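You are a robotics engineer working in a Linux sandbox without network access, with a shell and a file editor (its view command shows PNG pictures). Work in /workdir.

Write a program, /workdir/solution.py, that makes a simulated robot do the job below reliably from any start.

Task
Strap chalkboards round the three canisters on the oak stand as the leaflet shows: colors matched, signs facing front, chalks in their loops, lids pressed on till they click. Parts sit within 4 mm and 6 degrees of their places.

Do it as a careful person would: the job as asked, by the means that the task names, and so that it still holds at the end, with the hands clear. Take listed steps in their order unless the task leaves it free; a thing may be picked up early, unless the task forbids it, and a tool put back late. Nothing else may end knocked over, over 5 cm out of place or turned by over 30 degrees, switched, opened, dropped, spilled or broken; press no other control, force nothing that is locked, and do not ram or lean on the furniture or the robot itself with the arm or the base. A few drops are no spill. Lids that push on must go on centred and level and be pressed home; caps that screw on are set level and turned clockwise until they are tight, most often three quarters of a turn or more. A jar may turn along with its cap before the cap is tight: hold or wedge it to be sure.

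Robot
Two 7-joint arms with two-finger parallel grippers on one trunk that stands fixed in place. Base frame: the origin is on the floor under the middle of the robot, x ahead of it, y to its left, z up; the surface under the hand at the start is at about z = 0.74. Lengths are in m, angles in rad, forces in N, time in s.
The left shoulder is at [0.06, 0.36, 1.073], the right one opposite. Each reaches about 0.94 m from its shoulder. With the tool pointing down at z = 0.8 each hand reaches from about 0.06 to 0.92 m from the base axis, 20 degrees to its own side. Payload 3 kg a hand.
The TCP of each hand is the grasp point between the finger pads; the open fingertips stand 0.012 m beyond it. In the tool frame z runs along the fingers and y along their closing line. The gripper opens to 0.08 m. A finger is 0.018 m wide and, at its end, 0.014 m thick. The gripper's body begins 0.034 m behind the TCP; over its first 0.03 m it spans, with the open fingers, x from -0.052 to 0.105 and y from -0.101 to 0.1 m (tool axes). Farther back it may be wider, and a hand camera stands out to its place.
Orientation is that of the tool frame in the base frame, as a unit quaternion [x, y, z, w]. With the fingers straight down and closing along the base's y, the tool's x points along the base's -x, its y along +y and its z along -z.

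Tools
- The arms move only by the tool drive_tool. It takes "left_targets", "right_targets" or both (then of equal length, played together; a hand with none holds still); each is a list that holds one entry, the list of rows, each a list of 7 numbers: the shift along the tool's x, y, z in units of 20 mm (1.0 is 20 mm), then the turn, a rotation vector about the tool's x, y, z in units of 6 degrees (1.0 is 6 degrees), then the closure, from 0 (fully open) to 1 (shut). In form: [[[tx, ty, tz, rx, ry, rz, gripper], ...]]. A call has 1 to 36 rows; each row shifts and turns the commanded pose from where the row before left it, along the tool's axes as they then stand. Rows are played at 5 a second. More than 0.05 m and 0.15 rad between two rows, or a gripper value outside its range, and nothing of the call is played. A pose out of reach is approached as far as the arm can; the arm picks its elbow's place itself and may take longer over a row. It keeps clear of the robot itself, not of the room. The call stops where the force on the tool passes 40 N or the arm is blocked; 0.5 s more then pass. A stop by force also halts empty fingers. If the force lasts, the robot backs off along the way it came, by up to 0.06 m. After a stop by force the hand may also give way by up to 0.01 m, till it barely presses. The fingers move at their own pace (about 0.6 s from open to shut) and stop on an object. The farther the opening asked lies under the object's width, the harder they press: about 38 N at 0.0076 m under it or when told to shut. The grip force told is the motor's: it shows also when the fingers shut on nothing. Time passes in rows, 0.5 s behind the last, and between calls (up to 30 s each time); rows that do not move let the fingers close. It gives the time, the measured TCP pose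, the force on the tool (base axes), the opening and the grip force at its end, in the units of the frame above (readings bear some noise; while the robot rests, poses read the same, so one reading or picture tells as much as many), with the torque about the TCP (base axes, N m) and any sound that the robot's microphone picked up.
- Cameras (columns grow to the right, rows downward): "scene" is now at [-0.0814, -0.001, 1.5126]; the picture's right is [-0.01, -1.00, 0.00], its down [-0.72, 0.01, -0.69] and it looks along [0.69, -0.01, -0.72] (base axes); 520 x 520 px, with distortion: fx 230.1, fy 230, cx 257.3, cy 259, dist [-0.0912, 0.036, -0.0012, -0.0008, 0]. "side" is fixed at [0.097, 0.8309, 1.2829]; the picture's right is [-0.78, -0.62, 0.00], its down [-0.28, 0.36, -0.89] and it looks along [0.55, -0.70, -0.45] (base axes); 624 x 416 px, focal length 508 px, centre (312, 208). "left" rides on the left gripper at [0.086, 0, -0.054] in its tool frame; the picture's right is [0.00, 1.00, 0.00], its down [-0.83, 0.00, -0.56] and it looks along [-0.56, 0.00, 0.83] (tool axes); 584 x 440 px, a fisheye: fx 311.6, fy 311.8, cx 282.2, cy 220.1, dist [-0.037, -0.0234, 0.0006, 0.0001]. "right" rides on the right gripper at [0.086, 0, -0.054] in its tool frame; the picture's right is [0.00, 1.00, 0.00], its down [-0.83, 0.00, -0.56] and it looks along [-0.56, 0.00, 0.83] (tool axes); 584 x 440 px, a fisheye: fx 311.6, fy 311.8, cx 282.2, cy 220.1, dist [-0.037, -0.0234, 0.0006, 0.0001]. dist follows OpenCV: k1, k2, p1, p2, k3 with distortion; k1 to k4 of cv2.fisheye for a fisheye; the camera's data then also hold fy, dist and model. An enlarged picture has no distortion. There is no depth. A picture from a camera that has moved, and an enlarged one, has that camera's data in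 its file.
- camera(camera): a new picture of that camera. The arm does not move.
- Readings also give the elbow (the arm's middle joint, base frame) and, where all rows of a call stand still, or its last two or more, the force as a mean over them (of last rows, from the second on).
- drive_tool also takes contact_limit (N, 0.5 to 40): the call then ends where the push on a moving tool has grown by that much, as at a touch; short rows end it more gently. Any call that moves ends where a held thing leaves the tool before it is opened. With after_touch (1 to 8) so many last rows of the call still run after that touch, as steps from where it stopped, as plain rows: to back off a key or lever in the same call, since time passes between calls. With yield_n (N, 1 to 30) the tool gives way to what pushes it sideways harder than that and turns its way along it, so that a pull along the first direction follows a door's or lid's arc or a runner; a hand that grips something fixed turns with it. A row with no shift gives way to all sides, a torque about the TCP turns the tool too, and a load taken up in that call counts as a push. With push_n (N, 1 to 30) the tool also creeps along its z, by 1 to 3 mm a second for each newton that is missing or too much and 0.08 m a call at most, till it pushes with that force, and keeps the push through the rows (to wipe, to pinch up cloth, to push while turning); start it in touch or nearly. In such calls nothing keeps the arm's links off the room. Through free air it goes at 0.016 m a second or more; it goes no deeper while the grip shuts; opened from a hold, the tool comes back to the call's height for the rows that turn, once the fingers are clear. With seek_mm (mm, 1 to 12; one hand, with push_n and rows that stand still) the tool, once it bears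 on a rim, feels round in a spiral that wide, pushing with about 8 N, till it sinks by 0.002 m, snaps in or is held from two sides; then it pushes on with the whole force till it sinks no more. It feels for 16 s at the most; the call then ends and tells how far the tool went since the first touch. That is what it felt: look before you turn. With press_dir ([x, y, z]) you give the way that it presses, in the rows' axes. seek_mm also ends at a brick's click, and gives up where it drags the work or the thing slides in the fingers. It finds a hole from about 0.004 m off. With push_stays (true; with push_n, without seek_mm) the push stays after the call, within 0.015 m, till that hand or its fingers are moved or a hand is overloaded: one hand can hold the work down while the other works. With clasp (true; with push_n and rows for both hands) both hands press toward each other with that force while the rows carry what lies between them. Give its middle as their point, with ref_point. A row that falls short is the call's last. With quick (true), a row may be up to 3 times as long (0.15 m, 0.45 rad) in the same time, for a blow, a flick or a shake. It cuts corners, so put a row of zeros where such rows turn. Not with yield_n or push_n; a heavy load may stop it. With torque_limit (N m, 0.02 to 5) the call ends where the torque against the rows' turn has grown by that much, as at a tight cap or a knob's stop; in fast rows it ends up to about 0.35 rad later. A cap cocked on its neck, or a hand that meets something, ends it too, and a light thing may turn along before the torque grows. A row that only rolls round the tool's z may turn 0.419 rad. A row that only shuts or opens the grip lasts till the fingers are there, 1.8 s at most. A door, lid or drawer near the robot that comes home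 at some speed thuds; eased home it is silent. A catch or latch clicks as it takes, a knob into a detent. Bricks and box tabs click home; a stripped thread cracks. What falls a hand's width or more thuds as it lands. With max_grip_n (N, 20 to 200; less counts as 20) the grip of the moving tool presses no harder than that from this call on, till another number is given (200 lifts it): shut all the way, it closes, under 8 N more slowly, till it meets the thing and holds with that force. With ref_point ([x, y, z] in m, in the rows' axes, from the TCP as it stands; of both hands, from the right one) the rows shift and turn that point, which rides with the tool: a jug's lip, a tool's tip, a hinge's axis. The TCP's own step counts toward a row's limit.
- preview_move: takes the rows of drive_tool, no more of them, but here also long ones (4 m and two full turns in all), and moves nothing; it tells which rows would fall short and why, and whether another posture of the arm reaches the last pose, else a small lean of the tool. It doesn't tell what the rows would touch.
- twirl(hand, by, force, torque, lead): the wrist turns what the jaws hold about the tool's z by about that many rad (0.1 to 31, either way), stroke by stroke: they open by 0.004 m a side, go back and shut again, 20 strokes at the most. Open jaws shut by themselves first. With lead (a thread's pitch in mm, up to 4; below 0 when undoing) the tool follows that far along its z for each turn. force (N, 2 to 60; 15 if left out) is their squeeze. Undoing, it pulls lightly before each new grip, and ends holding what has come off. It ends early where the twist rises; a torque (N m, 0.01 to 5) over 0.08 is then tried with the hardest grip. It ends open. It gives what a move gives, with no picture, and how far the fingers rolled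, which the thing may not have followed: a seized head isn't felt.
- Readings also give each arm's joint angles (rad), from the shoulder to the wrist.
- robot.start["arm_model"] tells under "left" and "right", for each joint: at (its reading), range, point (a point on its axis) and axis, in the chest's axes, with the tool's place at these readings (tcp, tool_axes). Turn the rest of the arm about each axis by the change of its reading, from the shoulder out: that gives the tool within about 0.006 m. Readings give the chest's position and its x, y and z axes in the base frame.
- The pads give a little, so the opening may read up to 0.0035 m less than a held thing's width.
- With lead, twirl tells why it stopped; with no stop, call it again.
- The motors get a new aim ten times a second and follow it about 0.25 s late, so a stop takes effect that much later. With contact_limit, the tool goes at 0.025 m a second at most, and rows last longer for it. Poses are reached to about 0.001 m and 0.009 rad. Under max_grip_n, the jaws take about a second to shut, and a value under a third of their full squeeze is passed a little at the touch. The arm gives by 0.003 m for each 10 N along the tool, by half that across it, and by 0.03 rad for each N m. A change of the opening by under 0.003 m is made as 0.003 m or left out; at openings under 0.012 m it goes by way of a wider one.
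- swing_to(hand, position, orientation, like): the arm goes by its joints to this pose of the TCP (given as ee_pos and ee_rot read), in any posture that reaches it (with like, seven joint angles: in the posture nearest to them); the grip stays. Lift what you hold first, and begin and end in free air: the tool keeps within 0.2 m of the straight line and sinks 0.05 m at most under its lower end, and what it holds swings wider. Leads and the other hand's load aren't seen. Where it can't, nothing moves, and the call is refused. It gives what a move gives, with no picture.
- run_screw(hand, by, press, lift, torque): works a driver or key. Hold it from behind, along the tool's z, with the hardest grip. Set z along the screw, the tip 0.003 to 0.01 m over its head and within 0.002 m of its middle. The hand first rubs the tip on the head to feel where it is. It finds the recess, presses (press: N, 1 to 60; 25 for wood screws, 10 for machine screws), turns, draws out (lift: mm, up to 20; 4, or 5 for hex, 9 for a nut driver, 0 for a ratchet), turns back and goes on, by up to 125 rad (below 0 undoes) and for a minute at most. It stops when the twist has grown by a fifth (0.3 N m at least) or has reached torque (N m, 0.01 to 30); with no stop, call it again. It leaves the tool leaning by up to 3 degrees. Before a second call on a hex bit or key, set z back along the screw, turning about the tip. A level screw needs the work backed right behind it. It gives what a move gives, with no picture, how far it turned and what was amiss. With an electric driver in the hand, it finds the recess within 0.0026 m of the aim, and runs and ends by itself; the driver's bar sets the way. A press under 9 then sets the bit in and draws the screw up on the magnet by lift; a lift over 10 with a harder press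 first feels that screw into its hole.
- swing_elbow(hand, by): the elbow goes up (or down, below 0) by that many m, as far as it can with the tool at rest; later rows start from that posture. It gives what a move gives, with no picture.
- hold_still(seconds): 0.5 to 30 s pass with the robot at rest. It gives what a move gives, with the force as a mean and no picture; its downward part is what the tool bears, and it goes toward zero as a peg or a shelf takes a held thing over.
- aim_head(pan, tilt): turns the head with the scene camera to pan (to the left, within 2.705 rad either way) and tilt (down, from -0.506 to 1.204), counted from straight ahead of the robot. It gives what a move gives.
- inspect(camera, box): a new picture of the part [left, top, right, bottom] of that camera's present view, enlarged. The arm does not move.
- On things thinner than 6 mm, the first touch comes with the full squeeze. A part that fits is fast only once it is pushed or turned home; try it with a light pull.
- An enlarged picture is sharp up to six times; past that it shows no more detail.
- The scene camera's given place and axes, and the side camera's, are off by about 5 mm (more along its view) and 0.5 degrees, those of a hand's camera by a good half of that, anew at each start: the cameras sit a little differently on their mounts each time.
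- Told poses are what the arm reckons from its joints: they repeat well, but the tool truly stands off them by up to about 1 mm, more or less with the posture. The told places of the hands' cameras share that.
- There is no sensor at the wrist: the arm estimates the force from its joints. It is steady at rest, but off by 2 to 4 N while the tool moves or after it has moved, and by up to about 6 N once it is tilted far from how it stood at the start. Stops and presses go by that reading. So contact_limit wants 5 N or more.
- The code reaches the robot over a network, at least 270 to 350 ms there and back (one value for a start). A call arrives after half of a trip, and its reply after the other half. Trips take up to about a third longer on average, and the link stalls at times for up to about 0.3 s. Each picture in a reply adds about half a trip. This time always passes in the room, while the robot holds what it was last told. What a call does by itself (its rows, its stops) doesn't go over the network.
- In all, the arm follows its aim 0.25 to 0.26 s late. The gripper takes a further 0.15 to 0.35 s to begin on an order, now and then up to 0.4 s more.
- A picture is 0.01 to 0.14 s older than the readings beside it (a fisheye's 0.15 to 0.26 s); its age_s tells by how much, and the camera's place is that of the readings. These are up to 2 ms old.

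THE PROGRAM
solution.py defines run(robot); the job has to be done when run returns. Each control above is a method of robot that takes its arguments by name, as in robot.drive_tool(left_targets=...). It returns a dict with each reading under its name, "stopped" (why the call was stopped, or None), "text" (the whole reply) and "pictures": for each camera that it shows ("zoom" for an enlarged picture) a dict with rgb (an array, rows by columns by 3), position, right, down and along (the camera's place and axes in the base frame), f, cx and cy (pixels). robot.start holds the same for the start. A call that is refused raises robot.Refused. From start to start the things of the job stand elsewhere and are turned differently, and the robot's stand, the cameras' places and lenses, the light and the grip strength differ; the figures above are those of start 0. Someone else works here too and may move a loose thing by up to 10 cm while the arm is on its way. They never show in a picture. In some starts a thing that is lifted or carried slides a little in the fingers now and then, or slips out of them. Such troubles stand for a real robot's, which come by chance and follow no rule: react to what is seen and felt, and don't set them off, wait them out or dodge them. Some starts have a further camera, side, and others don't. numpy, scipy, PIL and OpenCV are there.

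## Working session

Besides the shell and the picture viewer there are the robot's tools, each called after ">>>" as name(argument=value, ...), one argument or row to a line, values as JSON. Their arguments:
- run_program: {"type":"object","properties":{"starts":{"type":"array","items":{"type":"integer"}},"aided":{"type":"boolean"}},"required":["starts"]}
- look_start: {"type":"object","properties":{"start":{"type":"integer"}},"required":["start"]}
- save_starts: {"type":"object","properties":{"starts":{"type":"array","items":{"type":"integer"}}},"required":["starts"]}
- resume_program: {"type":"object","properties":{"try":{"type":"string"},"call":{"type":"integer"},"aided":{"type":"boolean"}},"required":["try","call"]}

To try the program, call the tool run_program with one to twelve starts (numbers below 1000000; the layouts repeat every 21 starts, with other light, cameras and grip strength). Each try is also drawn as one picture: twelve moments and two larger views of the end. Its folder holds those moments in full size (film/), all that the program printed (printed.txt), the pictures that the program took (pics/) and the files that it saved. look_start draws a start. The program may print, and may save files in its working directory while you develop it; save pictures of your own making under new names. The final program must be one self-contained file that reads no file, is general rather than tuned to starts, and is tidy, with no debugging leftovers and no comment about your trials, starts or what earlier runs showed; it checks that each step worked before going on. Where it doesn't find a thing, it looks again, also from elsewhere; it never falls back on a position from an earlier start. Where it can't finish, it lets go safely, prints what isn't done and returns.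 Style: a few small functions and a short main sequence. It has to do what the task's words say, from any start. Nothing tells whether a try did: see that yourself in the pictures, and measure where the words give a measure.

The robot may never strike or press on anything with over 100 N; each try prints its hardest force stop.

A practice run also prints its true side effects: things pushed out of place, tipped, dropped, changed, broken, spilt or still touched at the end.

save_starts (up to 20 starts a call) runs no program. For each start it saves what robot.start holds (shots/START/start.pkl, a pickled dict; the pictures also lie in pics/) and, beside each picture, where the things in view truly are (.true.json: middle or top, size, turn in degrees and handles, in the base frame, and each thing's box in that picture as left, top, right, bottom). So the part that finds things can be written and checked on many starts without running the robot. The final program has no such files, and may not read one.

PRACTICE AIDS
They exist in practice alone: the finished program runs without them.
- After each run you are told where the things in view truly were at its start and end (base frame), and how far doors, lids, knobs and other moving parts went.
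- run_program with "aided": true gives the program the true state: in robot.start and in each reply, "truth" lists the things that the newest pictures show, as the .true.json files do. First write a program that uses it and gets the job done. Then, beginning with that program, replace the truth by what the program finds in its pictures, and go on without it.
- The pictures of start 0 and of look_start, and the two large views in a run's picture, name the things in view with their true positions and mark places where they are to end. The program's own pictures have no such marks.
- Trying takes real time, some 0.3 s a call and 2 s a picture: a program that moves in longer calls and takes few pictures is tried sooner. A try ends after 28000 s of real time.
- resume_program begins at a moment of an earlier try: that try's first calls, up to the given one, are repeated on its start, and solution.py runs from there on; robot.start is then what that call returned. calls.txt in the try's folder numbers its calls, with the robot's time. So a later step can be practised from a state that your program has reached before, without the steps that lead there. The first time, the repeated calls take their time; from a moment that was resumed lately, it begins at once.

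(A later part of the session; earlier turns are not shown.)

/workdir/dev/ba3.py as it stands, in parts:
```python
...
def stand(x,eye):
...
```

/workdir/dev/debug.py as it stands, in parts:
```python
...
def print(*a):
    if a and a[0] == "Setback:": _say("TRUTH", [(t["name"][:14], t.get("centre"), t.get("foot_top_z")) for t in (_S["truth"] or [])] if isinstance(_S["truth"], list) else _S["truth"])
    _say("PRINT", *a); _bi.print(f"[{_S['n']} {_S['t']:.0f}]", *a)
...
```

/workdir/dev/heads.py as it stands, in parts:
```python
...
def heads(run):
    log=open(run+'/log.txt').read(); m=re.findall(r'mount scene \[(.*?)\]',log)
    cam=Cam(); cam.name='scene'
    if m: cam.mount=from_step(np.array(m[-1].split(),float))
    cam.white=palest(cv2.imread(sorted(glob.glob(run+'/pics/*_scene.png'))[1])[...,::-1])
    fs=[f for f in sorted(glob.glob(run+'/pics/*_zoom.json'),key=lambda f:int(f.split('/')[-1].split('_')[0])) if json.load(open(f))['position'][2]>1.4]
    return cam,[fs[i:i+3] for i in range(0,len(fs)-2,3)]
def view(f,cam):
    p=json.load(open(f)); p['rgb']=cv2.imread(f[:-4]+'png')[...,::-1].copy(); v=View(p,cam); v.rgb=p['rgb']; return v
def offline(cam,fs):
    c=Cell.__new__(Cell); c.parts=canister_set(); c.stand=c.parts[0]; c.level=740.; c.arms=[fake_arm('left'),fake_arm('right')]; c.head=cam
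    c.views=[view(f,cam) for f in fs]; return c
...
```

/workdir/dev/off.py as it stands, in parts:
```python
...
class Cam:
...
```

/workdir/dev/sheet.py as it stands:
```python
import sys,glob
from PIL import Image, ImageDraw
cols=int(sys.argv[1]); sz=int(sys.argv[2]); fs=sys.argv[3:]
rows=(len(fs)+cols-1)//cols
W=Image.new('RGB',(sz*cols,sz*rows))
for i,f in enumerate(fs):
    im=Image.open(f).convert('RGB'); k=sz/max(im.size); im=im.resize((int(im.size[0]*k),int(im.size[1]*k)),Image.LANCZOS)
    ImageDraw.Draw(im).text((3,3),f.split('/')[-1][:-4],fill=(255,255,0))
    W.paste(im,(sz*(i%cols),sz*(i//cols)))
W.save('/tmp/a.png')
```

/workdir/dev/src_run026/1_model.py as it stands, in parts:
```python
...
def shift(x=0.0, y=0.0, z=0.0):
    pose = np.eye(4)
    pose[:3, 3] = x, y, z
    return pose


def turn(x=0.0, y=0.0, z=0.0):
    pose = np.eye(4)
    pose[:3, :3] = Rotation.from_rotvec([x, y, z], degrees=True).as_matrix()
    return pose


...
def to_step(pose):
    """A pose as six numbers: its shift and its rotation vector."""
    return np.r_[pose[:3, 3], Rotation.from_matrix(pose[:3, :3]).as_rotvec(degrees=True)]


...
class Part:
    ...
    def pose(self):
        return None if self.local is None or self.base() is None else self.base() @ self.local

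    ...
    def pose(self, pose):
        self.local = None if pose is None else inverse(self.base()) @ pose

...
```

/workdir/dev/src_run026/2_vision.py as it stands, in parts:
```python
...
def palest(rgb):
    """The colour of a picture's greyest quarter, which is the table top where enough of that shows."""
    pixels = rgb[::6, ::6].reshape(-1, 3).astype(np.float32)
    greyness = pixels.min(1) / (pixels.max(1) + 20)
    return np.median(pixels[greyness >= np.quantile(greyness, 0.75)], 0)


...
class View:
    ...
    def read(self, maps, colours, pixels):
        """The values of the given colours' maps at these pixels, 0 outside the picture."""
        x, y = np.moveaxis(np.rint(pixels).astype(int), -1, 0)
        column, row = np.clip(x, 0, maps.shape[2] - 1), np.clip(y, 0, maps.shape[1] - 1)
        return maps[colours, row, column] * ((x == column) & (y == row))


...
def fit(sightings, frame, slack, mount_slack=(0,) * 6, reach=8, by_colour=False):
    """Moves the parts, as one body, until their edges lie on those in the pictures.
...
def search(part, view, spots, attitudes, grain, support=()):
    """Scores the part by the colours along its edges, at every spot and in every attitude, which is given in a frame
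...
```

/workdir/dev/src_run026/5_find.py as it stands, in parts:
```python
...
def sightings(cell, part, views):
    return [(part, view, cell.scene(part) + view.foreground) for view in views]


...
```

```bash
cd /workdir/runs/026_start204/pics; python3 /workdir/dev/sheet.py 4 300 374_zoom.png 375_zoom.png 415_zoom.png 416_zoom.png; cat /workdir/dev/bias.py; cd /workdir; python3 dev/bias.py runs/022_start* runs/025_start*
```

```text
# bias.py RUNS : true final offsets in the stand's frame, and relative to the host, from FINAL lines
import sys,ast,numpy as np
np.set_printoptions(precision=2,suppress=True,linewidth=200)
nominal={'canister':(0,-4),'strap':(8.5,-8.4),'chalkboard':(0,-56.3),'lid':(0,-4),'chalk':(52.6,-4)}
E={}; Y={}
for run in sys.argv[1:]:
    L=[l for l in open(run+'/log.txt') if '] FINAL' in l]
    if not L: continue
    T=ast.literal_eval(L[0].split('FINAL')[1]); st=[t for t in T if 'stand' in t[0]][0]; a=np.radians(st[2]); R=np.array([[np.cos(a),np.sin(a)],[-np.sin(a),np.cos(a)]]); got={}
    for name,c,yaw,tilt in T:
        k=name.split()[-1]
        if k in nominal:
            p=R@(np.subtract(c[:2],st[1][:2])*1e3)-nominal[k]; i=int(np.argmin([abs(p[0]-x) for x in(-116,0,116)])); p[0]-=116*(i-1)
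            if abs(p).max()<8: got[k,i]=p; Y.setdefault(k,[]).append((yaw-st[2]+180)%360-180)
    for (k,i),p in got.items():
        E.setdefault((k,'stand',i),[]).append(p)
        if k!='canister' and ('canister',i) in got: E.setdefault((k,'canister',9),[]).append(p-got['canister',i])
for key in sorted(E):
    v=np.array(E[key]); print(key,len(v),'mean',v.mean(0),'sd',v.std(0),'max %.1f'%np.linalg.norm(v,axis=1).max())
for k in('strap','chalkboard'): print(k,'yaw',np.mean(Y[k]).round(2),np.std(Y[k]).round(2),np.abs(Y[k]).max())
('canister', 'stand', 0) 18 mean [-0.25  0.43] sd [0.82 1.05] max 2.5
('canister', 'stand', 1) 18 mean [-0.05  0.17] sd [0.55 0.89] max 2.1
('canister', 'stand', 2) 18 mean [0.18 0.59] sd [0.72 0.84] max 2.4
('chalk', 'canister', 9) 53 mean [0.24 0.52] sd [0.75 0.95] max 2.7
('chalk', 'stand', 0) 18 mean [-0.18  1.1 ] sd [1.08 1.12] max 3.0
('chalk', 'stand', 1) 17 mean [0.36 0.44] sd [0.99 1.33] max 3.8
('chalk', 'stand', 2) 18 mean [0.43 1.15] sd [0.94 1.43] max 4.4
('chalkboard', 'canister', 9) 49 mean [0.18 0.26] sd [0.98 0.54] max 2.4
('chalkboard', 'stand', 0) 16 mean [-0.02  0.83] sd [1.04 1.07] max 2.8
('chalkboard', 'stand', 1) 16 mean [0.23 0.33] sd [0.98 0.94] max 2.8
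('chalkboard', 'stand', 2) 17 mean [0.2  0.92] sd [0.96 1.  ] max 3.0
('lid', 'canister', 9) 54 mean [0. 0.] sd [0. 0.] max 0.0
('lid', 'stand', 0) 18 mean [-0.25  0.43] sd [0.82 1.05] max 2.5
('lid', 'stand', 1) 18 mean [-0.05  0.17] sd [0.55 0.89] max 2.1
('lid', 'stand', 2) 18 mean [0.18 0.59] sd [0.72 0.84] max 2.4
('strap', 'canister', 9) 54 mean [-0.26  0.95] sd [0.54 0.49] max 2.1
('strap', 'stand', 0) 18 mean [-0.64  1.45] sd [0.89 1.26] max 3.7
('strap', 'stand', 1) 18 mean [-0.09  1.02] sd [0.75 0.93] max 2.6
('strap', 'stand', 2) 18 mean [-0.14  1.57] sd [0.78 1.07] max 3.5
strap yaw 0.02 0.78 2.0
chalkboard yaw 0.06 0.68 1.0
```

View /tmp/a.png

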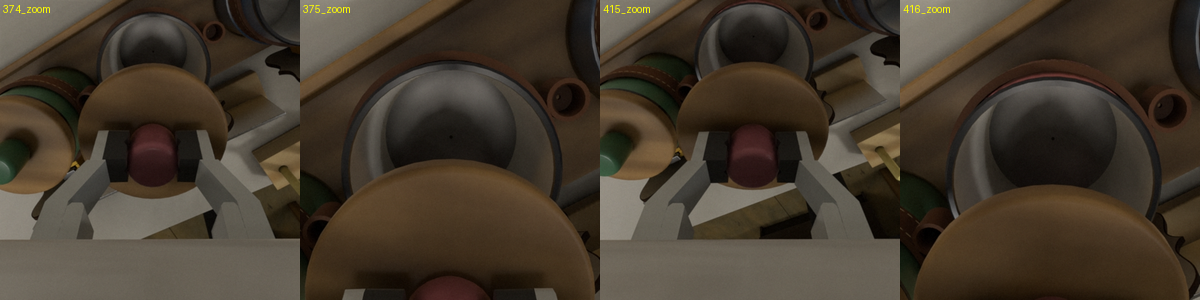

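```bash
cd /workdir; cat > dev/shares.py <<'E'
# shares.py RUNS : best share per hand picture, by stage
import sys,re,numpy as np,collections
D=collections.defaultdict(list)
for run in sys.argv[1:]:
    cur='';best={}
    for l in open(run+'/log.txt'):
        m=re.search(r'PLAN_PART (\w+)',l)
        if m: cur=m[1]; st='pick'
        if 'MEASURE_IN_HAND' in l: st='host'
        if 'LOWER' in l: st='after'
        if 'SURVEY' in l: cur=''
        m=re.search(r'fit#\d+ (\w+) .*?\[([\d, ]+)\] share ([\d.]+)',l)
        if m and cur: k=(cur,st,m[1],m[2]); best[k]=max(best.get(k,0),float(m[3]))
    for k,v in best.items(): D[k[:3]].append(v)
for k in sorted(D): v=np.array(D[k]); print(k,len(v),np.quantile(v,[0,.02,.1,.5]).round(2))
E
python3 dev/shares.py runs/022_start* runs/019_start*; cat > /tmp/p.py <<'E'
exec(open('/workdir/dev/heads.py').read())
run='/workdir/runs/026_start204/pics/'
cam=Cam(); cam.name='left'; cam.mount=np.eye(4); cam.white=palest(cv2.imread(run+'001_left.png')[...,::-1]); print(cam.white)
c=offline(cam,[]); c.stand.pose=shift(752,-95,740)@turn(z=-89)
for p in c.parts[1:10]: p.placed=True; p.local=p.seat
can=c.parts[2]; lid=c.parts[11]
for n in (375,416):
    v=view(run+f'{n}_zoom.json',cam); print(palest(v.image), palest(v.image).mean()/cam.white.mean())
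    w=view(run+f'{n-1}_zoom.json',cam); best=(0,None)
    for dx,dy,dz in product((-25,-12,0,12,25),(-25,-12,0,12,25),(35,)):
        lid.pose=shift(dx,dy,dz)@can.host.pose@can.seat@lid.seat
        s=fit([(lid,w,[])],shift(*lid.pose[:3,3]),(9,9,3,1,1,1),reach=16)
        if s>best[0]: best=s,lid.pose
    lid.pose=best[1]; print('lid',best[0],to_step(lid.pose))
    R=[]
    for dx,dy in product((-4,-2,0,2,4),repeat=2):
        can.local=shift(dx,dy)@can.seat; s=fit(sightings(c,can,[v]),shift(*can.pose[:3,3]),(4,4,1,.6,.6,3),reach=10); R.append((round(s,2),*to_step(can.local)[:3].round(1)))
    print(sorted(R)[::-1][:4]); can.local=can.seat
E
OMP_NUM_THREADS=1 python3 /tmp/p.py
```

```text
('canister', 'after', 'canister') 79 [0.84 0.87 0.9  0.94]
('canister', 'after', 'stand') 72 [0.86 0.88 0.93 0.99]
('canister', 'host', 'stand') 77 [0.73 0.84 0.9  0.99]
('canister', 'pick', 'canister') 155 [0.05 0.12 0.8  0.9 ]
('chalk', 'after', 'chalk') 70 [0.84 0.85 0.89 0.96]
('chalk', 'after', 'strap') 70 [0.56 0.68 0.76 0.86]
('chalk', 'host', 'strap') 70 [0.62 0.66 0.72 0.84]
('chalk', 'pick', 'chalk') 142 [0.8  0.81 0.85 0.97]
('chalkboard', 'after', 'chalkboard') 72 [0.6  0.61 0.65 0.75]
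('chalkboard', 'after', 'strap') 72 [0.75 0.76 0.8  0.87]
('chalkboard', 'host', 'strap') 72 [0.7  0.73 0.77 0.82]
('chalkboard', 'pick', 'chalkboard') 145 [0.58 0.68 0.71 0.79]
('lid', 'after', 'canister') 72 [0.   0.2  0.38 0.49]
('lid', 'after', 'lid') 83 [0.71 0.73 0.75 0.81]
('lid', 'host', 'canister') 72 [0.55 0.6  0.63 0.8 ]
('lid', 'pick', 'lid') 173 [0.11 0.61 0.76 0.88]
('strap', 'after', 'canister') 75 [0.8  0.8  0.93 0.97]
('strap', 'after', 'strap') 80 [0.7  0.75 0.8  0.92]
('strap', 'host', 'canister') 76 [0.6  0.81 0.93 0.98]
('strap', 'pick', 'strap') 165 [0.01 0.74 0.88 0.98]
[117. 117. 113.]
[72.34 67.33 60.33] 0.57637286
lid 0.6711822660098522 [727.12 -79.82 864.86  -0.07   0.3  -89.03]
[(np.float64(0.6), np.float64(-2.6), np.float64(-2.2), np.float64(8.9)), (np.float64(0.56), np.float64(-2.6), np.float64(-1.8), np.float64(8.9)), (np.float64(0.53), np.float64(-2.6), np.float64(-2.2), np.float64(8.8)), (np.float64(0.52), np.float64(-2.6), np.float64(-2.3), np.float64(8.9))]
[69.41 62.21 53.67] 0.53396815
lid 0.6331719128329297 [727.81 -80.19 864.77   0.26   0.24 -89.06]
[(np.float64(0.61), np.float64(-2.3), np.float64(-2.4), np.float64(8.6)), (np.float64(0.57), np.float64(-2.3), np.float64(-2.3), np.float64(8.6)), (np.float64(0.55), np.float64(-2.3), np.float64(-2.3), np.float64(8.6)), (np.float64(0.52), np.float64(-1.1), np.float64(-1.7), np.float64(11.4))]
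```

```bash
cd /workdir; cmp solution.py dev/solution_run026_final.py && echo same
```

```text
same
```

>>> run_program(
  starts=[212,213,214,215,216,217,218,219,220,221,222,223],
)

```text
start 212: the program ran to its end; ended at 829 s after 490 calls; force stops 0; side effects: none; picture: runs/027_start212/film.png
truly, at the start (base frame, m): oak stand middle [0.791, -0.169, 0.758], turned -97.0 degrees; green enamel canister middle [0.713, 0.102, 0.785], turned -86.0 degrees; leather strap middle [0.81, -0.492, 0.749], turned -93.0 degrees; green bordered chalkboard middle [0.639, -0.258, 0.8], turned -87.0 degrees; yellow chalk middle [0.551, -0.367, 0.776], turned -77.0 degrees; pink enamel canister middle [0.875, 0.105, 0.785], turned -105.0 degrees; leather strap middle [0.681, -0.46, 0.749], turned -97.0 degrees; pink bordered chalkboard middle [0.629, -0.048, 0.8], turned -87.0 degrees; yellow chalk middle [0.56, -0.406, 0.776], turned -77.0 degrees; blue enamel canister middle [0.576, 0.102, 0.785], turned -111.0 degrees; leather strap middle [0.708, -0.65, 0.749], turned -90.0 degrees; blue bordered chalkboard middle [0.634, -0.153, 0.8], turned -87.0 degrees; yellow chalk middle [0.569, -0.445, 0.776], turned -77.0 degrees; green knobbed lid middle [0.836, 0.243, 0.758], turned 97.0 degrees; pink knobbed lid middle [0.596, 0.281, 0.758], turned 78.0 degrees; blue knobbed lid middle [0.728, 0.215, 0.758], turned 8.0 degrees
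truly, at the end (base frame, m): oak stand middle [0.791, -0.169, 0.758], turned -97.0 degrees; green enamel canister middle [0.8, -0.054, 0.795], turned -100.0 degrees; leather strap middle [0.782, -0.175, 0.811], turned -97.0 degrees; green bordered chalkboard middle [0.748, -0.047, 0.82], turned -97.0 degrees; yellow chalk middle [0.793, -0.107, 0.836], turned -69.0 degrees; pink enamel canister middle [0.787, -0.168, 0.795], turned -176.0 degrees; leather strap middle [0.795, -0.062, 0.811], turned -97.0 degrees; pink bordered chalkboard middle [0.734, -0.161, 0.82], turned -97.0 degrees; yellow chalk middle [0.78, -0.22, 0.836], turned -68.0 degrees; blue enamel canister middle [0.772, -0.285, 0.795], turned -144.0 degrees; leather strap middle [0.766, -0.292, 0.811], turned -98.0 degrees; blue bordered chalkboard middle [0.719, -0.278, 0.82], turned -98.0 degrees; yellow chalk middle [0.764, -0.336, 0.836], turned -65.0 degrees; green knobbed lid middle [0.8, -0.054, 0.851], turned 44.0 degrees; pink knobbed lid middle [0.787, -0.168, 0.851], turned -2.0 degrees; blue knobbed lid middle [0.772, -0.285, 0.851], turned -45.0 degrees
Setback: the lid (pink) is not where it was seen
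The set is complete.

start 213: the program ran to its end; ended at 743 s after 433 calls; force stops 0; side effects: none; picture: runs/027_start213/film.png
truly, at the start (base frame, m): oak stand middle [0.735, -0.014, 0.758], turned -98.0 degrees; green enamel canister middle [0.654, 0.254, 0.785], turned -94.0 degrees; leather strap middle [0.827, -0.296, 0.749], turned -97.0 degrees; green bordered chalkboard middle [0.569, -0.083, 0.8], turned -79.0 degrees; yellow chalk middle [0.523, -0.237, 0.776], turned -106.0 degrees; pink enamel canister middle [0.768, 0.249, 0.785], turned -97.0 degrees; leather strap middle [0.696, -0.313, 0.749], turned -104.0 degrees; pink bordered chalkboard middle [0.53, 0.124, 0.8], turned -79.0 degrees; yellow chalk middle [0.512, -0.275, 0.776], turned -106.0 degrees; blue enamel canister middle [0.529, 0.246, 0.785], turned -84.0 degrees; leather strap middle [0.541, -0.448, 0.749], turned -90.0 degrees; blue bordered chalkboard middle [0.549, 0.02, 0.8], turned -79.0 degrees; yellow chalk middle [0.501, -0.313, 0.776], turned -106.0 degrees; green knobbed lid middle [0.801, 0.397, 0.758], turned -22.0 degrees; pink knobbed lid middle [0.539, 0.405, 0.758], turned 117.0 degrees; blue knobbed lid middle [0.675, 0.387, 0.758], turned 36.0 degrees
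truly, at the end (base frame, m): oak stand middle [0.735, -0.014, 0.758], turned -98.0 degrees; green enamel canister middle [0.747, 0.101, 0.795], turned -106.0 degrees; leather strap middle [0.712, -0.135, 0.811], turned -97.0 degrees; green bordered chalkboard middle [0.695, 0.107, 0.82], turned -97.0 degrees; yellow chalk middle [0.74, 0.049, 0.836], turned -47.0 degrees; pink enamel canister middle [0.73, -0.014, 0.795], turned -122.0 degrees; leather strap middle [0.742, 0.094, 0.811], turned -97.0 degrees; pink bordered chalkboard middle [0.678, -0.007, 0.82], turned -98.0 degrees; yellow chalk middle [0.71, -0.18, 0.836], turned -104.0 degrees; blue enamel canister middle [0.716, -0.128, 0.795], turned -118.0 degrees; leather strap middle [0.725, -0.021, 0.811], turned -98.0 degrees; blue bordered chalkboard middle [0.664, -0.121, 0.82], turned -97.0 degrees; yellow chalk middle [0.722, -0.066, 0.836], turned -86.0 degrees; green knobbed lid middle [0.747, 0.101, 0.851], turned -54.0 degrees; pink knobbed lid middle [0.73, -0.014, 0.851], turned 31.0 degrees; blue knobbed lid middle [0.716, -0.128, 0.851], turned -119.0 degrees
The set is complete.

start 214: the program ran to its end; ended at 802 s after 441 calls; force stops 0; side effects: none; picture: runs/027_start214/film.png
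truly, at the start (base frame, m): oak stand middle [0.776, -0.073, 0.758], turned -89.0 degrees; green enamel canister middle [0.655, 0.188, 0.785], turned -90.0 degrees; leather strap middle [0.893, -0.349, 0.749], turned -76.0 degrees; green bordered chalkboard middle [0.575, -0.136, 0.8], turned -95.0 degrees; yellow chalk middle [0.498, -0.232, 0.776], turned -93.0 degrees; pink enamel canister middle [0.778, 0.192, 0.785], turned 146.0 degrees; leather strap middle [0.726, -0.339, 0.749], turned -96.0 degrees; pink bordered chalkboard middle [0.595, 0.073, 0.8], turned -95.0 degrees; yellow chalk middle [0.496, -0.272, 0.776], turned -93.0 degrees; blue enamel canister middle [0.55, 0.212, 0.785], turned -90.0 degrees; leather strap middle [0.546, -0.442, 0.749], turned -65.0 degrees; blue bordered chalkboard middle [0.585, -0.031, 0.8], turned -95.0 degrees; yellow chalk middle [0.494, -0.312, 0.776], turned -93.0 degrees; green knobbed lid middle [0.783, 0.343, 0.758], turned 2.0 degrees; pink knobbed lid middle [0.551, 0.349, 0.758], turned 5.0 degrees; blue knobbed lid middle [0.669, 0.366, 0.758], turned -9.0 degrees
truly, at the end (base frame, m): oak stand middle [0.777, -0.073, 0.758], turned -89.0 degrees; green enamel canister middle [0.772, 0.042, 0.795], turned -118.0 degrees; leather strap middle [0.768, -0.081, 0.811], turned -90.0 degrees; green bordered chalkboard middle [0.72, 0.043, 0.82], turned -91.0 degrees; yellow chalk middle [0.774, -0.242, 0.836], turned -101.0 degrees; pink enamel canister middle [0.772, -0.073, 0.795], turned 131.0 degrees; leather strap middle [0.768, 0.034, 0.811], turned -91.0 degrees; pink bordered chalkboard middle [0.719, -0.074, 0.82], turned -90.0 degrees; yellow chalk middle [0.772, -0.126, 0.836], turned -84.0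 degrees; blue enamel canister middle [0.774, -0.189, 0.795], turned -171.0 degrees; leather strap middle [0.769, -0.198, 0.811], turned -90.0 degrees; blue bordered chalkboard middle [0.721, -0.19, 0.82], turned -90.0 degrees; yellow chalk middle [0.771, -0.01, 0.836], turned -110.0 degrees; green knobbed lid middle [0.772, 0.042, 0.851], turned -80.0 degrees; pink knobbed lid middle [0.772, -0.073, 0.851], turned -159.0 degrees; blue knobbed lid middle [0.774, -0.189, 0.851], turned -35.0 degrees
The set is complete.

start 215: the program ran to its end; ended at 851 s after 469 calls; force stops 0; side effects: none; picture: runs/027_start215/film.png
truly, at the start (base frame, m): oak stand middle [0.803, -0.06, 0.758], turned -89.0 degrees; green enamel canister middle [0.695, 0.189, 0.785], turned -93.0 degrees; leather strap middle [0.862, -0.342, 0.749], turned -21.0 degrees; green bordered chalkboard middle [0.646, -0.138, 0.8], turned -94.0 degrees; yellow chalk middle [0.556, -0.275, 0.776], turned -85.0 degrees; pink enamel canister middle [0.806, 0.19, 0.785], turned -90.0 degrees; leather strap middle [0.713, -0.375, 0.749], turned -109.0 degrees; pink bordered chalkboard middle [0.659, 0.072, 0.8], turned -94.0 degrees; yellow chalk middle [0.559, -0.315, 0.776], turned -85.0 degrees; blue enamel canister middle [0.585, 0.188, 0.785], turned -90.0 degrees; leather strap middle [0.613, -0.506, 0.749], turned -109.0 degrees; blue bordered chalkboard middle [0.652, -0.033, 0.8], turned -94.0 degrees; yellow chalk middle [0.562, -0.355, 0.776], turned -85.0 degrees; green knobbed lid middle [0.869, 0.349, 0.758], turned 0.0 degrees; pink knobbed lid middle [0.573, 0.31, 0.758], turned 94.0 degrees; blue knobbed lid middle [0.705, 0.316, 0.758], turned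 4.0 degrees
truly, at the end (base frame, m): oak stand middle [0.803, -0.06, 0.758], turned -89.0 degrees; green enamel canister middle [0.798, 0.056, 0.795], turned -136.0 degrees; leather strap middle [0.797, -0.183, 0.811], turned -90.0 degrees; green bordered chalkboard middle [0.746, 0.055, 0.82], turned -89.0 degrees; yellow chalk middle [0.801, -0.227, 0.836], turned -78.0 degrees; pink enamel canister middle [0.799, -0.058, 0.795], turned -90.0 degrees; leather strap middle [0.794, 0.048, 0.811], turned -89.0 degrees; pink bordered chalkboard middle [0.746, -0.057, 0.82], turned -90.0 degrees; yellow chalk middle [0.799, 0.003, 0.836], turned -104.0 degrees; blue enamel canister middle [0.8, -0.175, 0.795], turned -124.0 degrees; leather strap middle [0.795, -0.065, 0.811], turned -90.0 degrees; blue bordered chalkboard middle [0.748, -0.175, 0.82], turned -90.0 degrees; yellow chalk middle [0.799, -0.109, 0.836], turned -101.0 degrees; green knobbed lid middle [0.798, 0.056, 0.851], turned -5.0 degrees; pink knobbed lid middle [0.799, -0.058, 0.851], turned 54.0 degrees; blue knobbed lid middle [0.8, -0.175, 0.851], turned -47.0 degrees
Setback: the lid (pink) is not where it was seen
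The set is complete.

start 216: the program ran to its end; ended at 766 s after 425 calls; force stops 0; side effects: none; picture: runs/027_start216/film.png
truly, at the start (base frame, m): oak stand middle [0.722, -0.084, 0.758], turned -103.0 degrees; green enamel canister middle [0.657, 0.197, 0.785], turned -95.0 degrees; leather strap middle [0.905, -0.341, 0.749], turned -106.0 degrees; green bordered chalkboard middle [0.5, -0.142, 0.8], turned -90.0 degrees; yellow chalk middle [0.513, -0.239, 0.776], turned -83.0 degrees; pink enamel canister middle [0.771, 0.19, 0.785], turned -88.0 degrees; leather strap middle [0.736, -0.423, 0.749], turned -111.0 degrees; pink bordered chalkboard middle [0.499, 0.068, 0.8], turned -90.0 degrees; yellow chalk middle [0.517, -0.279, 0.776], turned -83.0 degrees; blue enamel canister middle [0.535, 0.186, 0.785], turned -90.0 degrees; leather strap middle [0.584, -0.508, 0.749], turned -58.0 degrees; blue bordered chalkboard middle [0.499, -0.037, 0.8], turned -90.0 degrees; yellow chalk middle [0.522, -0.319, 0.776], turned -83.0 degrees; green knobbed lid middle [0.835, 0.321, 0.758], turned -31.0 degrees; pink knobbed lid middle [0.537, 0.345, 0.758], turned 0.0 degrees; blue knobbed lid middle [0.665, 0.316, 0.758], turned -24.0 degrees
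truly, at the end (base frame, m): oak stand middle [0.722, -0.084, 0.758], turned -103.0 degrees; green enamel canister middle [0.745, 0.029, 0.795], turned -107.0 degrees; leather strap middle [0.687, -0.204, 0.811], turned -103.0 degrees; green bordered chalkboard middle [0.695, 0.041, 0.82], turned -102.0 degrees; yellow chalk middle [0.68, -0.248, 0.836], turned -74.0 degrees; pink enamel canister middle [0.719, -0.084, 0.795], turned -144.0 degrees; leather strap middle [0.74, 0.022, 0.811], turned -102.0 degrees; pink bordered chalkboard middle [0.668, -0.072, 0.82], turned -103.0 degrees; yellow chalk middle [0.708, -0.136, 0.836], turned -70.0 degrees; blue enamel canister middle [0.692, -0.197, 0.795], turned -124.0 degrees; leather strap middle [0.714, -0.091, 0.811], turned -103.0 degrees; blue bordered chalkboard middle [0.642, -0.185, 0.82], turned -103.0 degrees; yellow chalk middle [0.734, -0.022, 0.836], turned -53.0 degrees; green knobbed lid middle [0.745, 0.029, 0.851], turned -18.0 degrees; pink knobbed lid middle [0.719, -0.084, 0.851], turned -147.0 degrees; blue knobbed lid middle [0.692, -0.197, 0.851], turned 180.0 degrees
The set is complete.

start 217: the program ran to its end; ended at 1044 s after 542 calls; force stops 0; side effects: none; picture: runs/027_start217/film.png
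truly, at the start (base frame, m): oak stand middle [0.823, 0.036, 0.758], turned -87.0 degrees; green enamel canister middle [0.694, 0.29, 0.785], turned -87.0 degrees; leather strap middle [0.842, -0.3, 0.749], turned -76.0 degrees; green bordered chalkboard middle [0.602, -0.037, 0.8], turned -97.0 degrees; yellow chalk middle [0.578, -0.173, 0.776], turned -109.0 degrees; pink enamel canister middle [0.841, 0.29, 0.785], turned -98.0 degrees; leather strap middle [0.687, -0.243, 0.749], turned -94.0 degrees; pink bordered chalkboard middle [0.627, 0.171, 0.8], turned -97.0 degrees; yellow chalk middle [0.565, -0.211, 0.776], turned -109.0 degrees; blue enamel canister middle [0.576, 0.304, 0.785], turned -93.0 degrees; leather strap middle [0.637, -0.441, 0.749], turned -78.0 degrees; blue bordered chalkboard middle [0.614, 0.067, 0.8], turned -97.0 degrees; yellow chalk middle [0.552, -0.249, 0.776], turned -109.0 degrees; green knobbed lid middle [0.902, 0.413, 0.758], turned 1.0 degrees; pink knobbed lid middle [0.598, 0.442, 0.758], turned 5.0 degrees; blue knobbed lid middle [0.741, 0.416, 0.758], turned -15.0 degrees
truly, at the end (base frame, m): oak stand middle [0.824, 0.036, 0.758], turned -87.0 degrees; green enamel canister middle [0.814, 0.151, 0.795], turned -121.0 degrees; leather strap middle [0.811, 0.142, 0.811], turned -86.0 degrees; green bordered chalkboard middle [0.762, 0.146, 0.82], turned -86.0 degrees; yellow chalk middle [0.819, 0.097, 0.836], turned -49.0 degrees; pink enamel canister middle [0.82, 0.035, 0.795], turned -113.0 degrees; leather strap middle [0.816, 0.027, 0.811], turned -86.0 degrees; pink bordered chalkboard middle [0.767, 0.031, 0.82], turned -86.0 degrees; yellow chalk middle [0.828, -0.133, 0.836], turned -150.0 degrees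; blue enamel canister middle [0.826, -0.08, 0.795], turned 8.0 degrees; leather strap middle [0.821, -0.088, 0.811], turned -86.0 degrees; blue bordered chalkboard middle [0.772, -0.083, 0.82], turned -86.0 degrees; yellow chalk middle [0.823, -0.016, 0.836], turned -143.0 degrees; green knobbed lid middle [0.814, 0.151, 0.851], turned 41.0 degrees; pink knobbed lid middle [0.82, 0.035, 0.851], turned -145.0 degrees; blue knobbed lid middle [0.826, -0.08, 0.851], turned -144.0 degrees
Setback: the right arm was stopped: stopped in row 4 (right hand): the held thing left the tool; the commanded pose is now the measured one
Setback: the right arm was stopped: stopped in row 5 (right hand): the held thing left the tool; the commanded pose is now the measured one
Setback: the right arm was stopped: stopped in row 5 (right hand): the held thing left the tool; the commanded pose is now the measured one
The set is complete.

start 218: the program ran to its end; ended at 757 s after 428 calls; force stops 0; side effects: none; picture: runs/027_start218/film.png
truly, at the start (base frame, m): oak stand middle [0.718, -0.19, 0.758], turned -76.0 degrees; green enamel canister middle [0.655, 0.087, 0.785], turned -86.0 degrees; leather strap middle [0.773, -0.468, 0.749], turned -103.0 degrees; green bordered chalkboard middle [0.54, -0.253, 0.8], turned -89.0 degrees; yellow chalk middle [0.527, -0.363, 0.776], turned -86.0 degrees; pink enamel canister middle [0.796, 0.102, 0.785], turned -88.0 degrees; leather strap middle [0.635, -0.463, 0.749], turned -97.0 degrees; pink bordered chalkboard middle [0.535, -0.043, 0.8], turned -89.0 degrees; yellow chalk middle [0.531, -0.403, 0.776], turned -86.0 degrees; blue enamel canister middle [0.533, 0.098, 0.785], turned -88.0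 degrees; leather strap middle [0.687, -0.629, 0.749], turned -51.0 degrees; blue bordered chalkboard middle [0.538, -0.148, 0.8], turned -89.0 degrees; yellow chalk middle [0.534, -0.443, 0.776], turned -86.0 degrees; green knobbed lid middle [0.869, 0.225, 0.758], turned 23.0 degrees; pink knobbed lid middle [0.526, 0.22, 0.758], turned -20.0 degrees; blue knobbed lid middle [0.684, 0.229, 0.758], turned -26.0 degrees
truly, at the end (base frame, m): oak stand middle [0.718, -0.19, 0.758], turned -76.0 degrees; green enamel canister middle [0.686, -0.077, 0.795], turned -95.0 degrees; leather strap middle [0.742, -0.311, 0.811], turned -75.0 degrees; green bordered chalkboard middle [0.635, -0.091, 0.82], turned -75.0 degrees; yellow chalk middle [0.699, -0.128, 0.836], turned -70.0 degrees; pink enamel canister middle [0.715, -0.191, 0.795], turned -127.0 degrees; leather strap middle [0.714, -0.2, 0.811], turned -76.0 degrees; pink bordered chalkboard middle [0.665, -0.205, 0.82], turned -76.0 degrees; yellow chalk middle [0.729, -0.243, 0.836], turned -71.0 degrees; blue enamel canister middle [0.744, -0.303, 0.795], turned -131.0 degrees; leather strap middle [0.684, -0.086, 0.811], turned -75.0 degrees; blue bordered chalkboard middle [0.693, -0.316, 0.82], turned -75.0 degrees; yellow chalk middle [0.757, -0.353, 0.836], turned -77.0 degrees; green knobbed lid middle [0.686, -0.077, 0.851], turned -35.0 degrees; pink knobbed lid middle [0.715, -0.191, 0.851], turned -97.0 degrees; blue knobbed lid middle [0.744, -0.303, 0.851], turned 180.0 degrees
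The set is complete.

start 219: the program ran to its end; ended at 788 s after 440 calls; force stops 0; side effects: none; picture: runs/027_start219/film.png
truly, at the start (base frame, m): oak stand middle [0.69, -0.143, 0.758], turned -85.0 degrees; green enamel canister middle [0.644, 0.147, 0.785], turned -90.0 degrees; leather strap middle [0.849, -0.323, 0.749], turned -178.0 degrees; green bordered chalkboard middle [0.563, -0.194, 0.8], turned -89.0 degrees; yellow chalk middle [0.517, -0.288, 0.776], turned -94.0 degrees; pink enamel canister middle [0.795, 0.116, 0.785], turned -98.0 degrees; leather strap middle [0.698, -0.441, 0.749], turned -89.0 degrees; pink bordered chalkboard middle [0.559, 0.016, 0.8], turned -89.0 degrees; yellow chalk middle [0.514, -0.327, 0.776], turned -94.0 degrees; blue enamel canister middle [0.525, 0.147, 0.785], turned -94.0 degrees; leather strap middle [0.566, -0.539, 0.749], turned -74.0 degrees; blue bordered chalkboard middle [0.561, -0.089, 0.8], turned -89.0 degrees; yellow chalk middle [0.511, -0.367, 0.776], turned -94.0 degrees; green knobbed lid middle [0.828, 0.283, 0.758], turned -35.0 degrees; pink knobbed lid middle [0.542, 0.27, 0.758], turned -22.0 degrees; blue knobbed lid middle [0.673, 0.302, 0.758], turned -6.0 degrees
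truly, at the end (base frame, m): oak stand middle [0.69, -0.143, 0.758], turned -85.0 degrees; green enamel canister middle [0.675, -0.028, 0.795], turned -111.0 degrees; leather strap middle [0.693, -0.268, 0.811], turned -84.0 degrees; green bordered chalkboard middle [0.623, -0.032, 0.82], turned -85.0 degrees; yellow chalk middle [0.701, -0.312, 0.836], turned -93.0 degrees; pink enamel canister middle [0.686, -0.144, 0.795], turned -175.0 degrees; leather strap middle [0.672, -0.036, 0.811], turned -85.0 degrees; pink bordered chalkboard middle [0.632, -0.148, 0.82], turned -85.0 degrees; yellow chalk middle [0.689, -0.196, 0.836], turned -75.0 degrees; blue enamel canister middle [0.696, -0.26, 0.795], turned -135.0 degrees; leather strap middle [0.681, -0.151, 0.811], turned -85.0 degrees; blue bordered chalkboard middle [0.644, -0.265, 0.82], turned -84.0 degrees; yellow chalk middle [0.681, -0.08, 0.836], turned -72.0 degrees; green knobbed lid middle [0.675, -0.028, 0.851], turned -107.0 degrees; pink knobbed lid middle [0.686, -0.144, 0.851], turned -176.0 degrees; blue knobbed lid middle [0.696, -0.26, 0.851], turned -68.0 degrees
The set is complete.

start 220: the program ran to its end; ended at 854 s after 471 calls; force stops 0; side effects: none; picture: runs/027_start220/film.png
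truly, at the start (base frame, m): oak stand middle [0.813, -0.048, 0.758], turned -88.0 degrees; green enamel canister middle [0.691, 0.239, 0.785], turned -93.0 degrees; leather strap middle [0.907, -0.316, 0.749], turned -82.0 degrees; green bordered chalkboard middle [0.622, -0.086, 0.8], turned -90.0 degrees; yellow chalk middle [0.557, -0.195, 0.776], turned -71.0 degrees; pink enamel canister middle [0.86, 0.25, 0.785], turned -103.0 degrees; leather strap middle [0.74, -0.318, 0.749], turned -102.0 degrees; pink bordered chalkboard middle [0.621, 0.124, 0.8], turned -90.0 degrees; yellow chalk middle [0.57, -0.233, 0.776], turned -71.0 degrees; blue enamel canister middle [0.565, 0.251, 0.785], turned -91.0 degrees; leather strap middle [0.673, -0.459, 0.749], turned -104.0 degrees; blue bordered chalkboard middle [0.621, 0.019, 0.8], turned -90.0 degrees; yellow chalk middle [0.584, -0.271, 0.776], turned -71.0 degrees; green knobbed lid middle [0.826, 0.408, 0.758], turned 24.0 degrees; pink knobbed lid middle [0.583, 0.391, 0.758], turned -9.0 degrees; blue knobbed lid middle [0.708, 0.395, 0.758], turned -9.0 degrees
truly, at the end (base frame, m): oak stand middle [0.813, -0.048, 0.758], turned -88.0 degrees; green enamel canister middle [0.806, 0.068, 0.795], turned -138.0 degrees; leather strap middle [0.808, -0.171, 0.811], turned -88.0 degrees; green bordered chalkboard middle [0.754, 0.066, 0.82], turned -89.0 degrees; yellow chalk middle [0.807, 0.015, 0.836], turned -8.0 degrees; pink enamel canister middle [0.808, -0.047, 0.795], turned -117.0 degrees; leather strap middle [0.802, 0.06, 0.811], turned -89.0 degrees; pink bordered chalkboard middle [0.755, -0.05, 0.82], turned -88.0 degrees; yellow chalk middle [0.815, -0.215, 0.836], turned -83.0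 degrees; blue enamel canister middle [0.813, -0.163, 0.795], turned -141.0 degrees; leather strap middle [0.804, -0.055, 0.811], turned -88.0 degrees; blue bordered chalkboard middle [0.76, -0.165, 0.82], turned -88.0 degrees; yellow chalk middle [0.809, -0.1, 0.836], turned -91.0 degrees; green knobbed lid middle [0.806, 0.068, 0.851], turned -42.0 degrees; pink knobbed lid middle [0.808, -0.047, 0.851], turned -178.0 degrees; blue knobbed lid middle [0.813, -0.163, 0.851], turned -91.0 degrees
Setback: the left arm was stopped: stopped in row 5 (left hand): the held thing left the tool; the commanded pose is now the measured one
The set is complete.

start 221: the program ran to its end; ended at 943 s after 502 calls; force stops 0; side effects: none; picture: runs/027_start221/film.png
truly, at the start (base frame, m): oak stand middle [0.767, -0.117, 0.758], turned -91.0 degrees; green enamel canister middle [0.642, 0.146, 0.785], turned -94.0 degrees; leather strap middle [0.843, -0.447, 0.749], turned 68.0 degrees; green bordered chalkboard middle [0.595, -0.195, 0.8], turned -93.0 degrees; yellow chalk middle [0.499, -0.299, 0.776], turned -81.0 degrees; pink enamel canister middle [0.795, 0.142, 0.785], turned -89.0 degrees; leather strap middle [0.629, -0.388, 0.749], turned -103.0 degrees; pink bordered chalkboard middle [0.605, 0.015, 0.8], turned -93.0 degrees; yellow chalk middle [0.505, -0.338, 0.776], turned -81.0 degrees; blue enamel canister middle [0.519, 0.147, 0.785], turned -97.0 degrees; leather strap middle [0.567, -0.562, 0.749], turned -53.0 degrees; blue bordered chalkboard middle [0.6, -0.09, 0.8], turned -93.0 degrees; yellow chalk middle [0.511, -0.378, 0.776], turned -81.0 degrees; green knobbed lid middle [0.819, 0.274, 0.758], turned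 -28.0 degrees; pink knobbed lid middle [0.539, 0.311, 0.758], turned 22.0 degrees; blue knobbed lid middle [0.666, 0.265, 0.758], turned 19.0 degrees
truly, at the end (base frame, m): oak stand middle [0.768, -0.117, 0.758], turned -91.0 degrees; green enamel canister middle [0.764, 0.0, 0.795], turned -92.0 degrees; leather strap middle [0.759, -0.241, 0.811], turned -91.0 degrees; green bordered chalkboard middle [0.713, 0.0, 0.82], turned -90.0 degrees; yellow chalk middle [0.762, -0.286, 0.836], turned -86.0 degrees; pink enamel canister middle [0.764, -0.117, 0.795], turned -100.0 degrees; leather strap middle [0.761, -0.008, 0.811], turned -90.0 degrees; pink bordered chalkboard middle [0.712, -0.116, 0.82], turned -90.0 degrees; yellow chalk middle [0.764, -0.17, 0.836], turned -71.0 degrees; blue enamel canister middle [0.763, -0.233, 0.795], turned -129.0 degrees; leather strap middle [0.76, -0.125, 0.811], turned -90.0 degrees; blue bordered chalkboard middle [0.711, -0.233, 0.82], turned -91.0 degrees; yellow chalk middle [0.765, -0.053, 0.836], turned -63.0 degrees; green knobbed lid middle [0.764, 0.0, 0.851], turned -46.0 degrees; pink knobbed lid middle [0.764, -0.117, 0.851], turned -95.0 degrees; blue knobbed lid middle [0.763, -0.233, 0.851], turned -112.0 degrees
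Setback: the right arm was stopped: stopped in row 4 (right hand): the held thing left the tool; the commanded pose is now the measured one
Setback: the left arm was stopped: stopped in row 7 (left hand): the held thing left the tool; the commanded pose is now the measured one
The set is complete.

start 222: the program ran to its end; ended at 814 s after 461 calls; force stops 0; side effects: none; picture: runs/027_start222/film.png
truly, at the start (base frame, m): oak stand middle [0.724, -0.03, 0.758], turned -90.0 degrees; green enamel canister middle [0.647, 0.244, 0.785], turned -86.0 degrees; leather strap middle [0.809, -0.321, 0.749], turned -122.0 degrees; green bordered chalkboard middle [0.524, -0.09, 0.8], turned -100.0 degrees; yellow chalk middle [0.521, -0.198, 0.776], turned -106.0 degrees; pink enamel canister middle [0.776, 0.231, 0.785], turned 118.0 degrees; leather strap middle [0.659, -0.346, 0.749], turned -90.0 degrees; pink bordered chalkboard middle [0.558, 0.117, 0.8], turned -100.0 degrees; yellow chalk middle [0.511, -0.237, 0.776], turned -106.0 degrees; blue enamel canister middle [0.526, 0.237, 0.785], turned -83.0 degrees; leather strap middle [0.54, -0.387, 0.749], turned -92.0 degrees; blue bordered chalkboard middle [0.541, 0.013, 0.8], turned -100.0 degrees; yellow chalk middle [0.5, -0.275, 0.776], turned -106.0 degrees; green knobbed lid middle [0.788, 0.366, 0.758], turned 17.0 degrees; pink knobbed lid middle [0.533, 0.386, 0.758], turned 8.0 degrees; blue knobbed lid middle [0.668, 0.377, 0.758], turned -12.0 degrees
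truly, at the end (base frame, m): oak stand middle [0.724, -0.03, 0.758], turned -90.0 degrees; green enamel canister middle [0.72, 0.086, 0.795], turned -104.0 degrees; leather strap middle [0.715, -0.039, 0.811], turned -90.0 degrees; green bordered chalkboard middle [0.668, 0.087, 0.82], turned -91.0 degrees; yellow chalk middle [0.719, 0.035, 0.836], turned -43.0 degrees; pink enamel canister middle [0.72, -0.031, 0.795], turned 103.0 degrees; leather strap middle [0.716, 0.078, 0.811], turned -91.0 degrees; pink bordered chalkboard middle [0.667, -0.031, 0.82], turned -90.0 degrees; yellow chalk middle [0.72, -0.2, 0.836], turned -98.0 degrees; blue enamel canister middle [0.721, -0.147, 0.795], turned -121.0 degrees; leather strap middle [0.716, -0.155, 0.811], turned -90.0 degrees; blue bordered chalkboard middle [0.667, -0.147, 0.82], turned -90.0 degrees; yellow chalk middle [0.719, -0.084, 0.836], turned -81.0 degrees; green knobbed lid middle [0.72, 0.086, 0.851], turned -6.0 degrees; pink knobbed lid middle [0.72, -0.031, 0.851], turned -17.0 degrees; blue knobbed lid middle [0.721, -0.147, 0.851], turned -173.0 degrees
Setback: the left arm was stopped: stopped in row 5 (left hand): the held thing left the tool; the commanded pose is now the measured one
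The set is complete.

start 223: the program ran to its end; ended at 1087 s after 589 calls; force stops 0; side effects: none; picture: runs/027_start223/film.png
truly, at the start (base frame, m): oak stand middle [0.828, -0.139, 0.758], turned -85.0 degrees; green enamel canister middle [0.761, 0.148, 0.785], turned -79.0 degrees; leather strap middle [0.902, -0.429, 0.749], turned -58.0 degrees; green bordered chalkboard middle [0.659, -0.196, 0.8], turned -100.0 degrees; yellow chalk middle [0.593, -0.322, 0.776], turned -87.0 degrees; pink enamel canister middle [0.944, 0.153, 0.785], turned -90.0 degrees; leather strap middle [0.721, -0.41, 0.749], turned -97.0 degrees; pink bordered chalkboard middle [0.694, 0.011, 0.8], turned -100.0 degrees; yellow chalk middle [0.596, -0.362, 0.776], turned -87.0 degrees; blue enamel canister middle [0.617, 0.133, 0.785], turned -87.0 degrees; leather strap middle [0.716, -0.595, 0.749], turned -62.0 degrees; blue bordered chalkboard middle [0.677, -0.093, 0.8], turned -100.0 degrees; yellow chalk middle [0.598, -0.402, 0.776], turned -87.0 degrees; green knobbed lid middle [0.888, 0.303, 0.758], turned -24.0 degrees; pink knobbed lid middle [0.621, 0.256, 0.758], turned 170.0 degrees; blue knobbed lid middle [0.763, 0.268, 0.758], turned 8.0 degrees
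truly, at the end (base frame, m): oak stand middle [0.828, -0.139, 0.758], turned -85.0 degrees; green enamel canister middle [0.813, -0.023, 0.795], turned -85.0 degrees; leather strap middle [0.833, -0.262, 0.811], turned -86.0 degrees; green bordered chalkboard middle [0.761, -0.028, 0.82], turned -85.0 degrees; yellow chalk middle [0.818, -0.076, 0.836], turned -115.0 degrees; pink enamel canister middle [0.825, -0.14, 0.795], turned -118.0 degrees; leather strap middle [0.81, -0.031, 0.811], turned -85.0 degrees; pink bordered chalkboard middle [0.773, -0.145, 0.82], turned -85.0 degrees; yellow chalk middle [0.83, -0.192, 0.836], turned -113.0 degrees; blue enamel canister middle [0.836, -0.254, 0.795], turned -101.0 degrees; leather strap middle [0.822, -0.148, 0.811], turned -85.0 degrees; blue bordered chalkboard middle [0.784, -0.258, 0.82], turned -86.0 degrees; yellow chalk middle [0.84, -0.305, 0.836], turned -112.0 degrees; green knobbed lid middle [0.813, -0.023, 0.851], turned -97.0 degrees; pink knobbed lid middle [0.825, -0.14, 0.851], turned 108.0 degrees; blue knobbed lid middle [0.836, -0.254, 0.851], turned -15.0 degrees
Setback: the canister (pink) is not where it was seen
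Setback: the left arm was stopped: stopped in row 15 (left hand): the held thing left the tool; the commanded pose is now the measured one
Setback: the lid (pink) would not go into its place
Setback: the left arm was stopped: stopped in row 7 (left hand): the held thing left the tool; the commanded pose is now the measured one
The set is complete.
```

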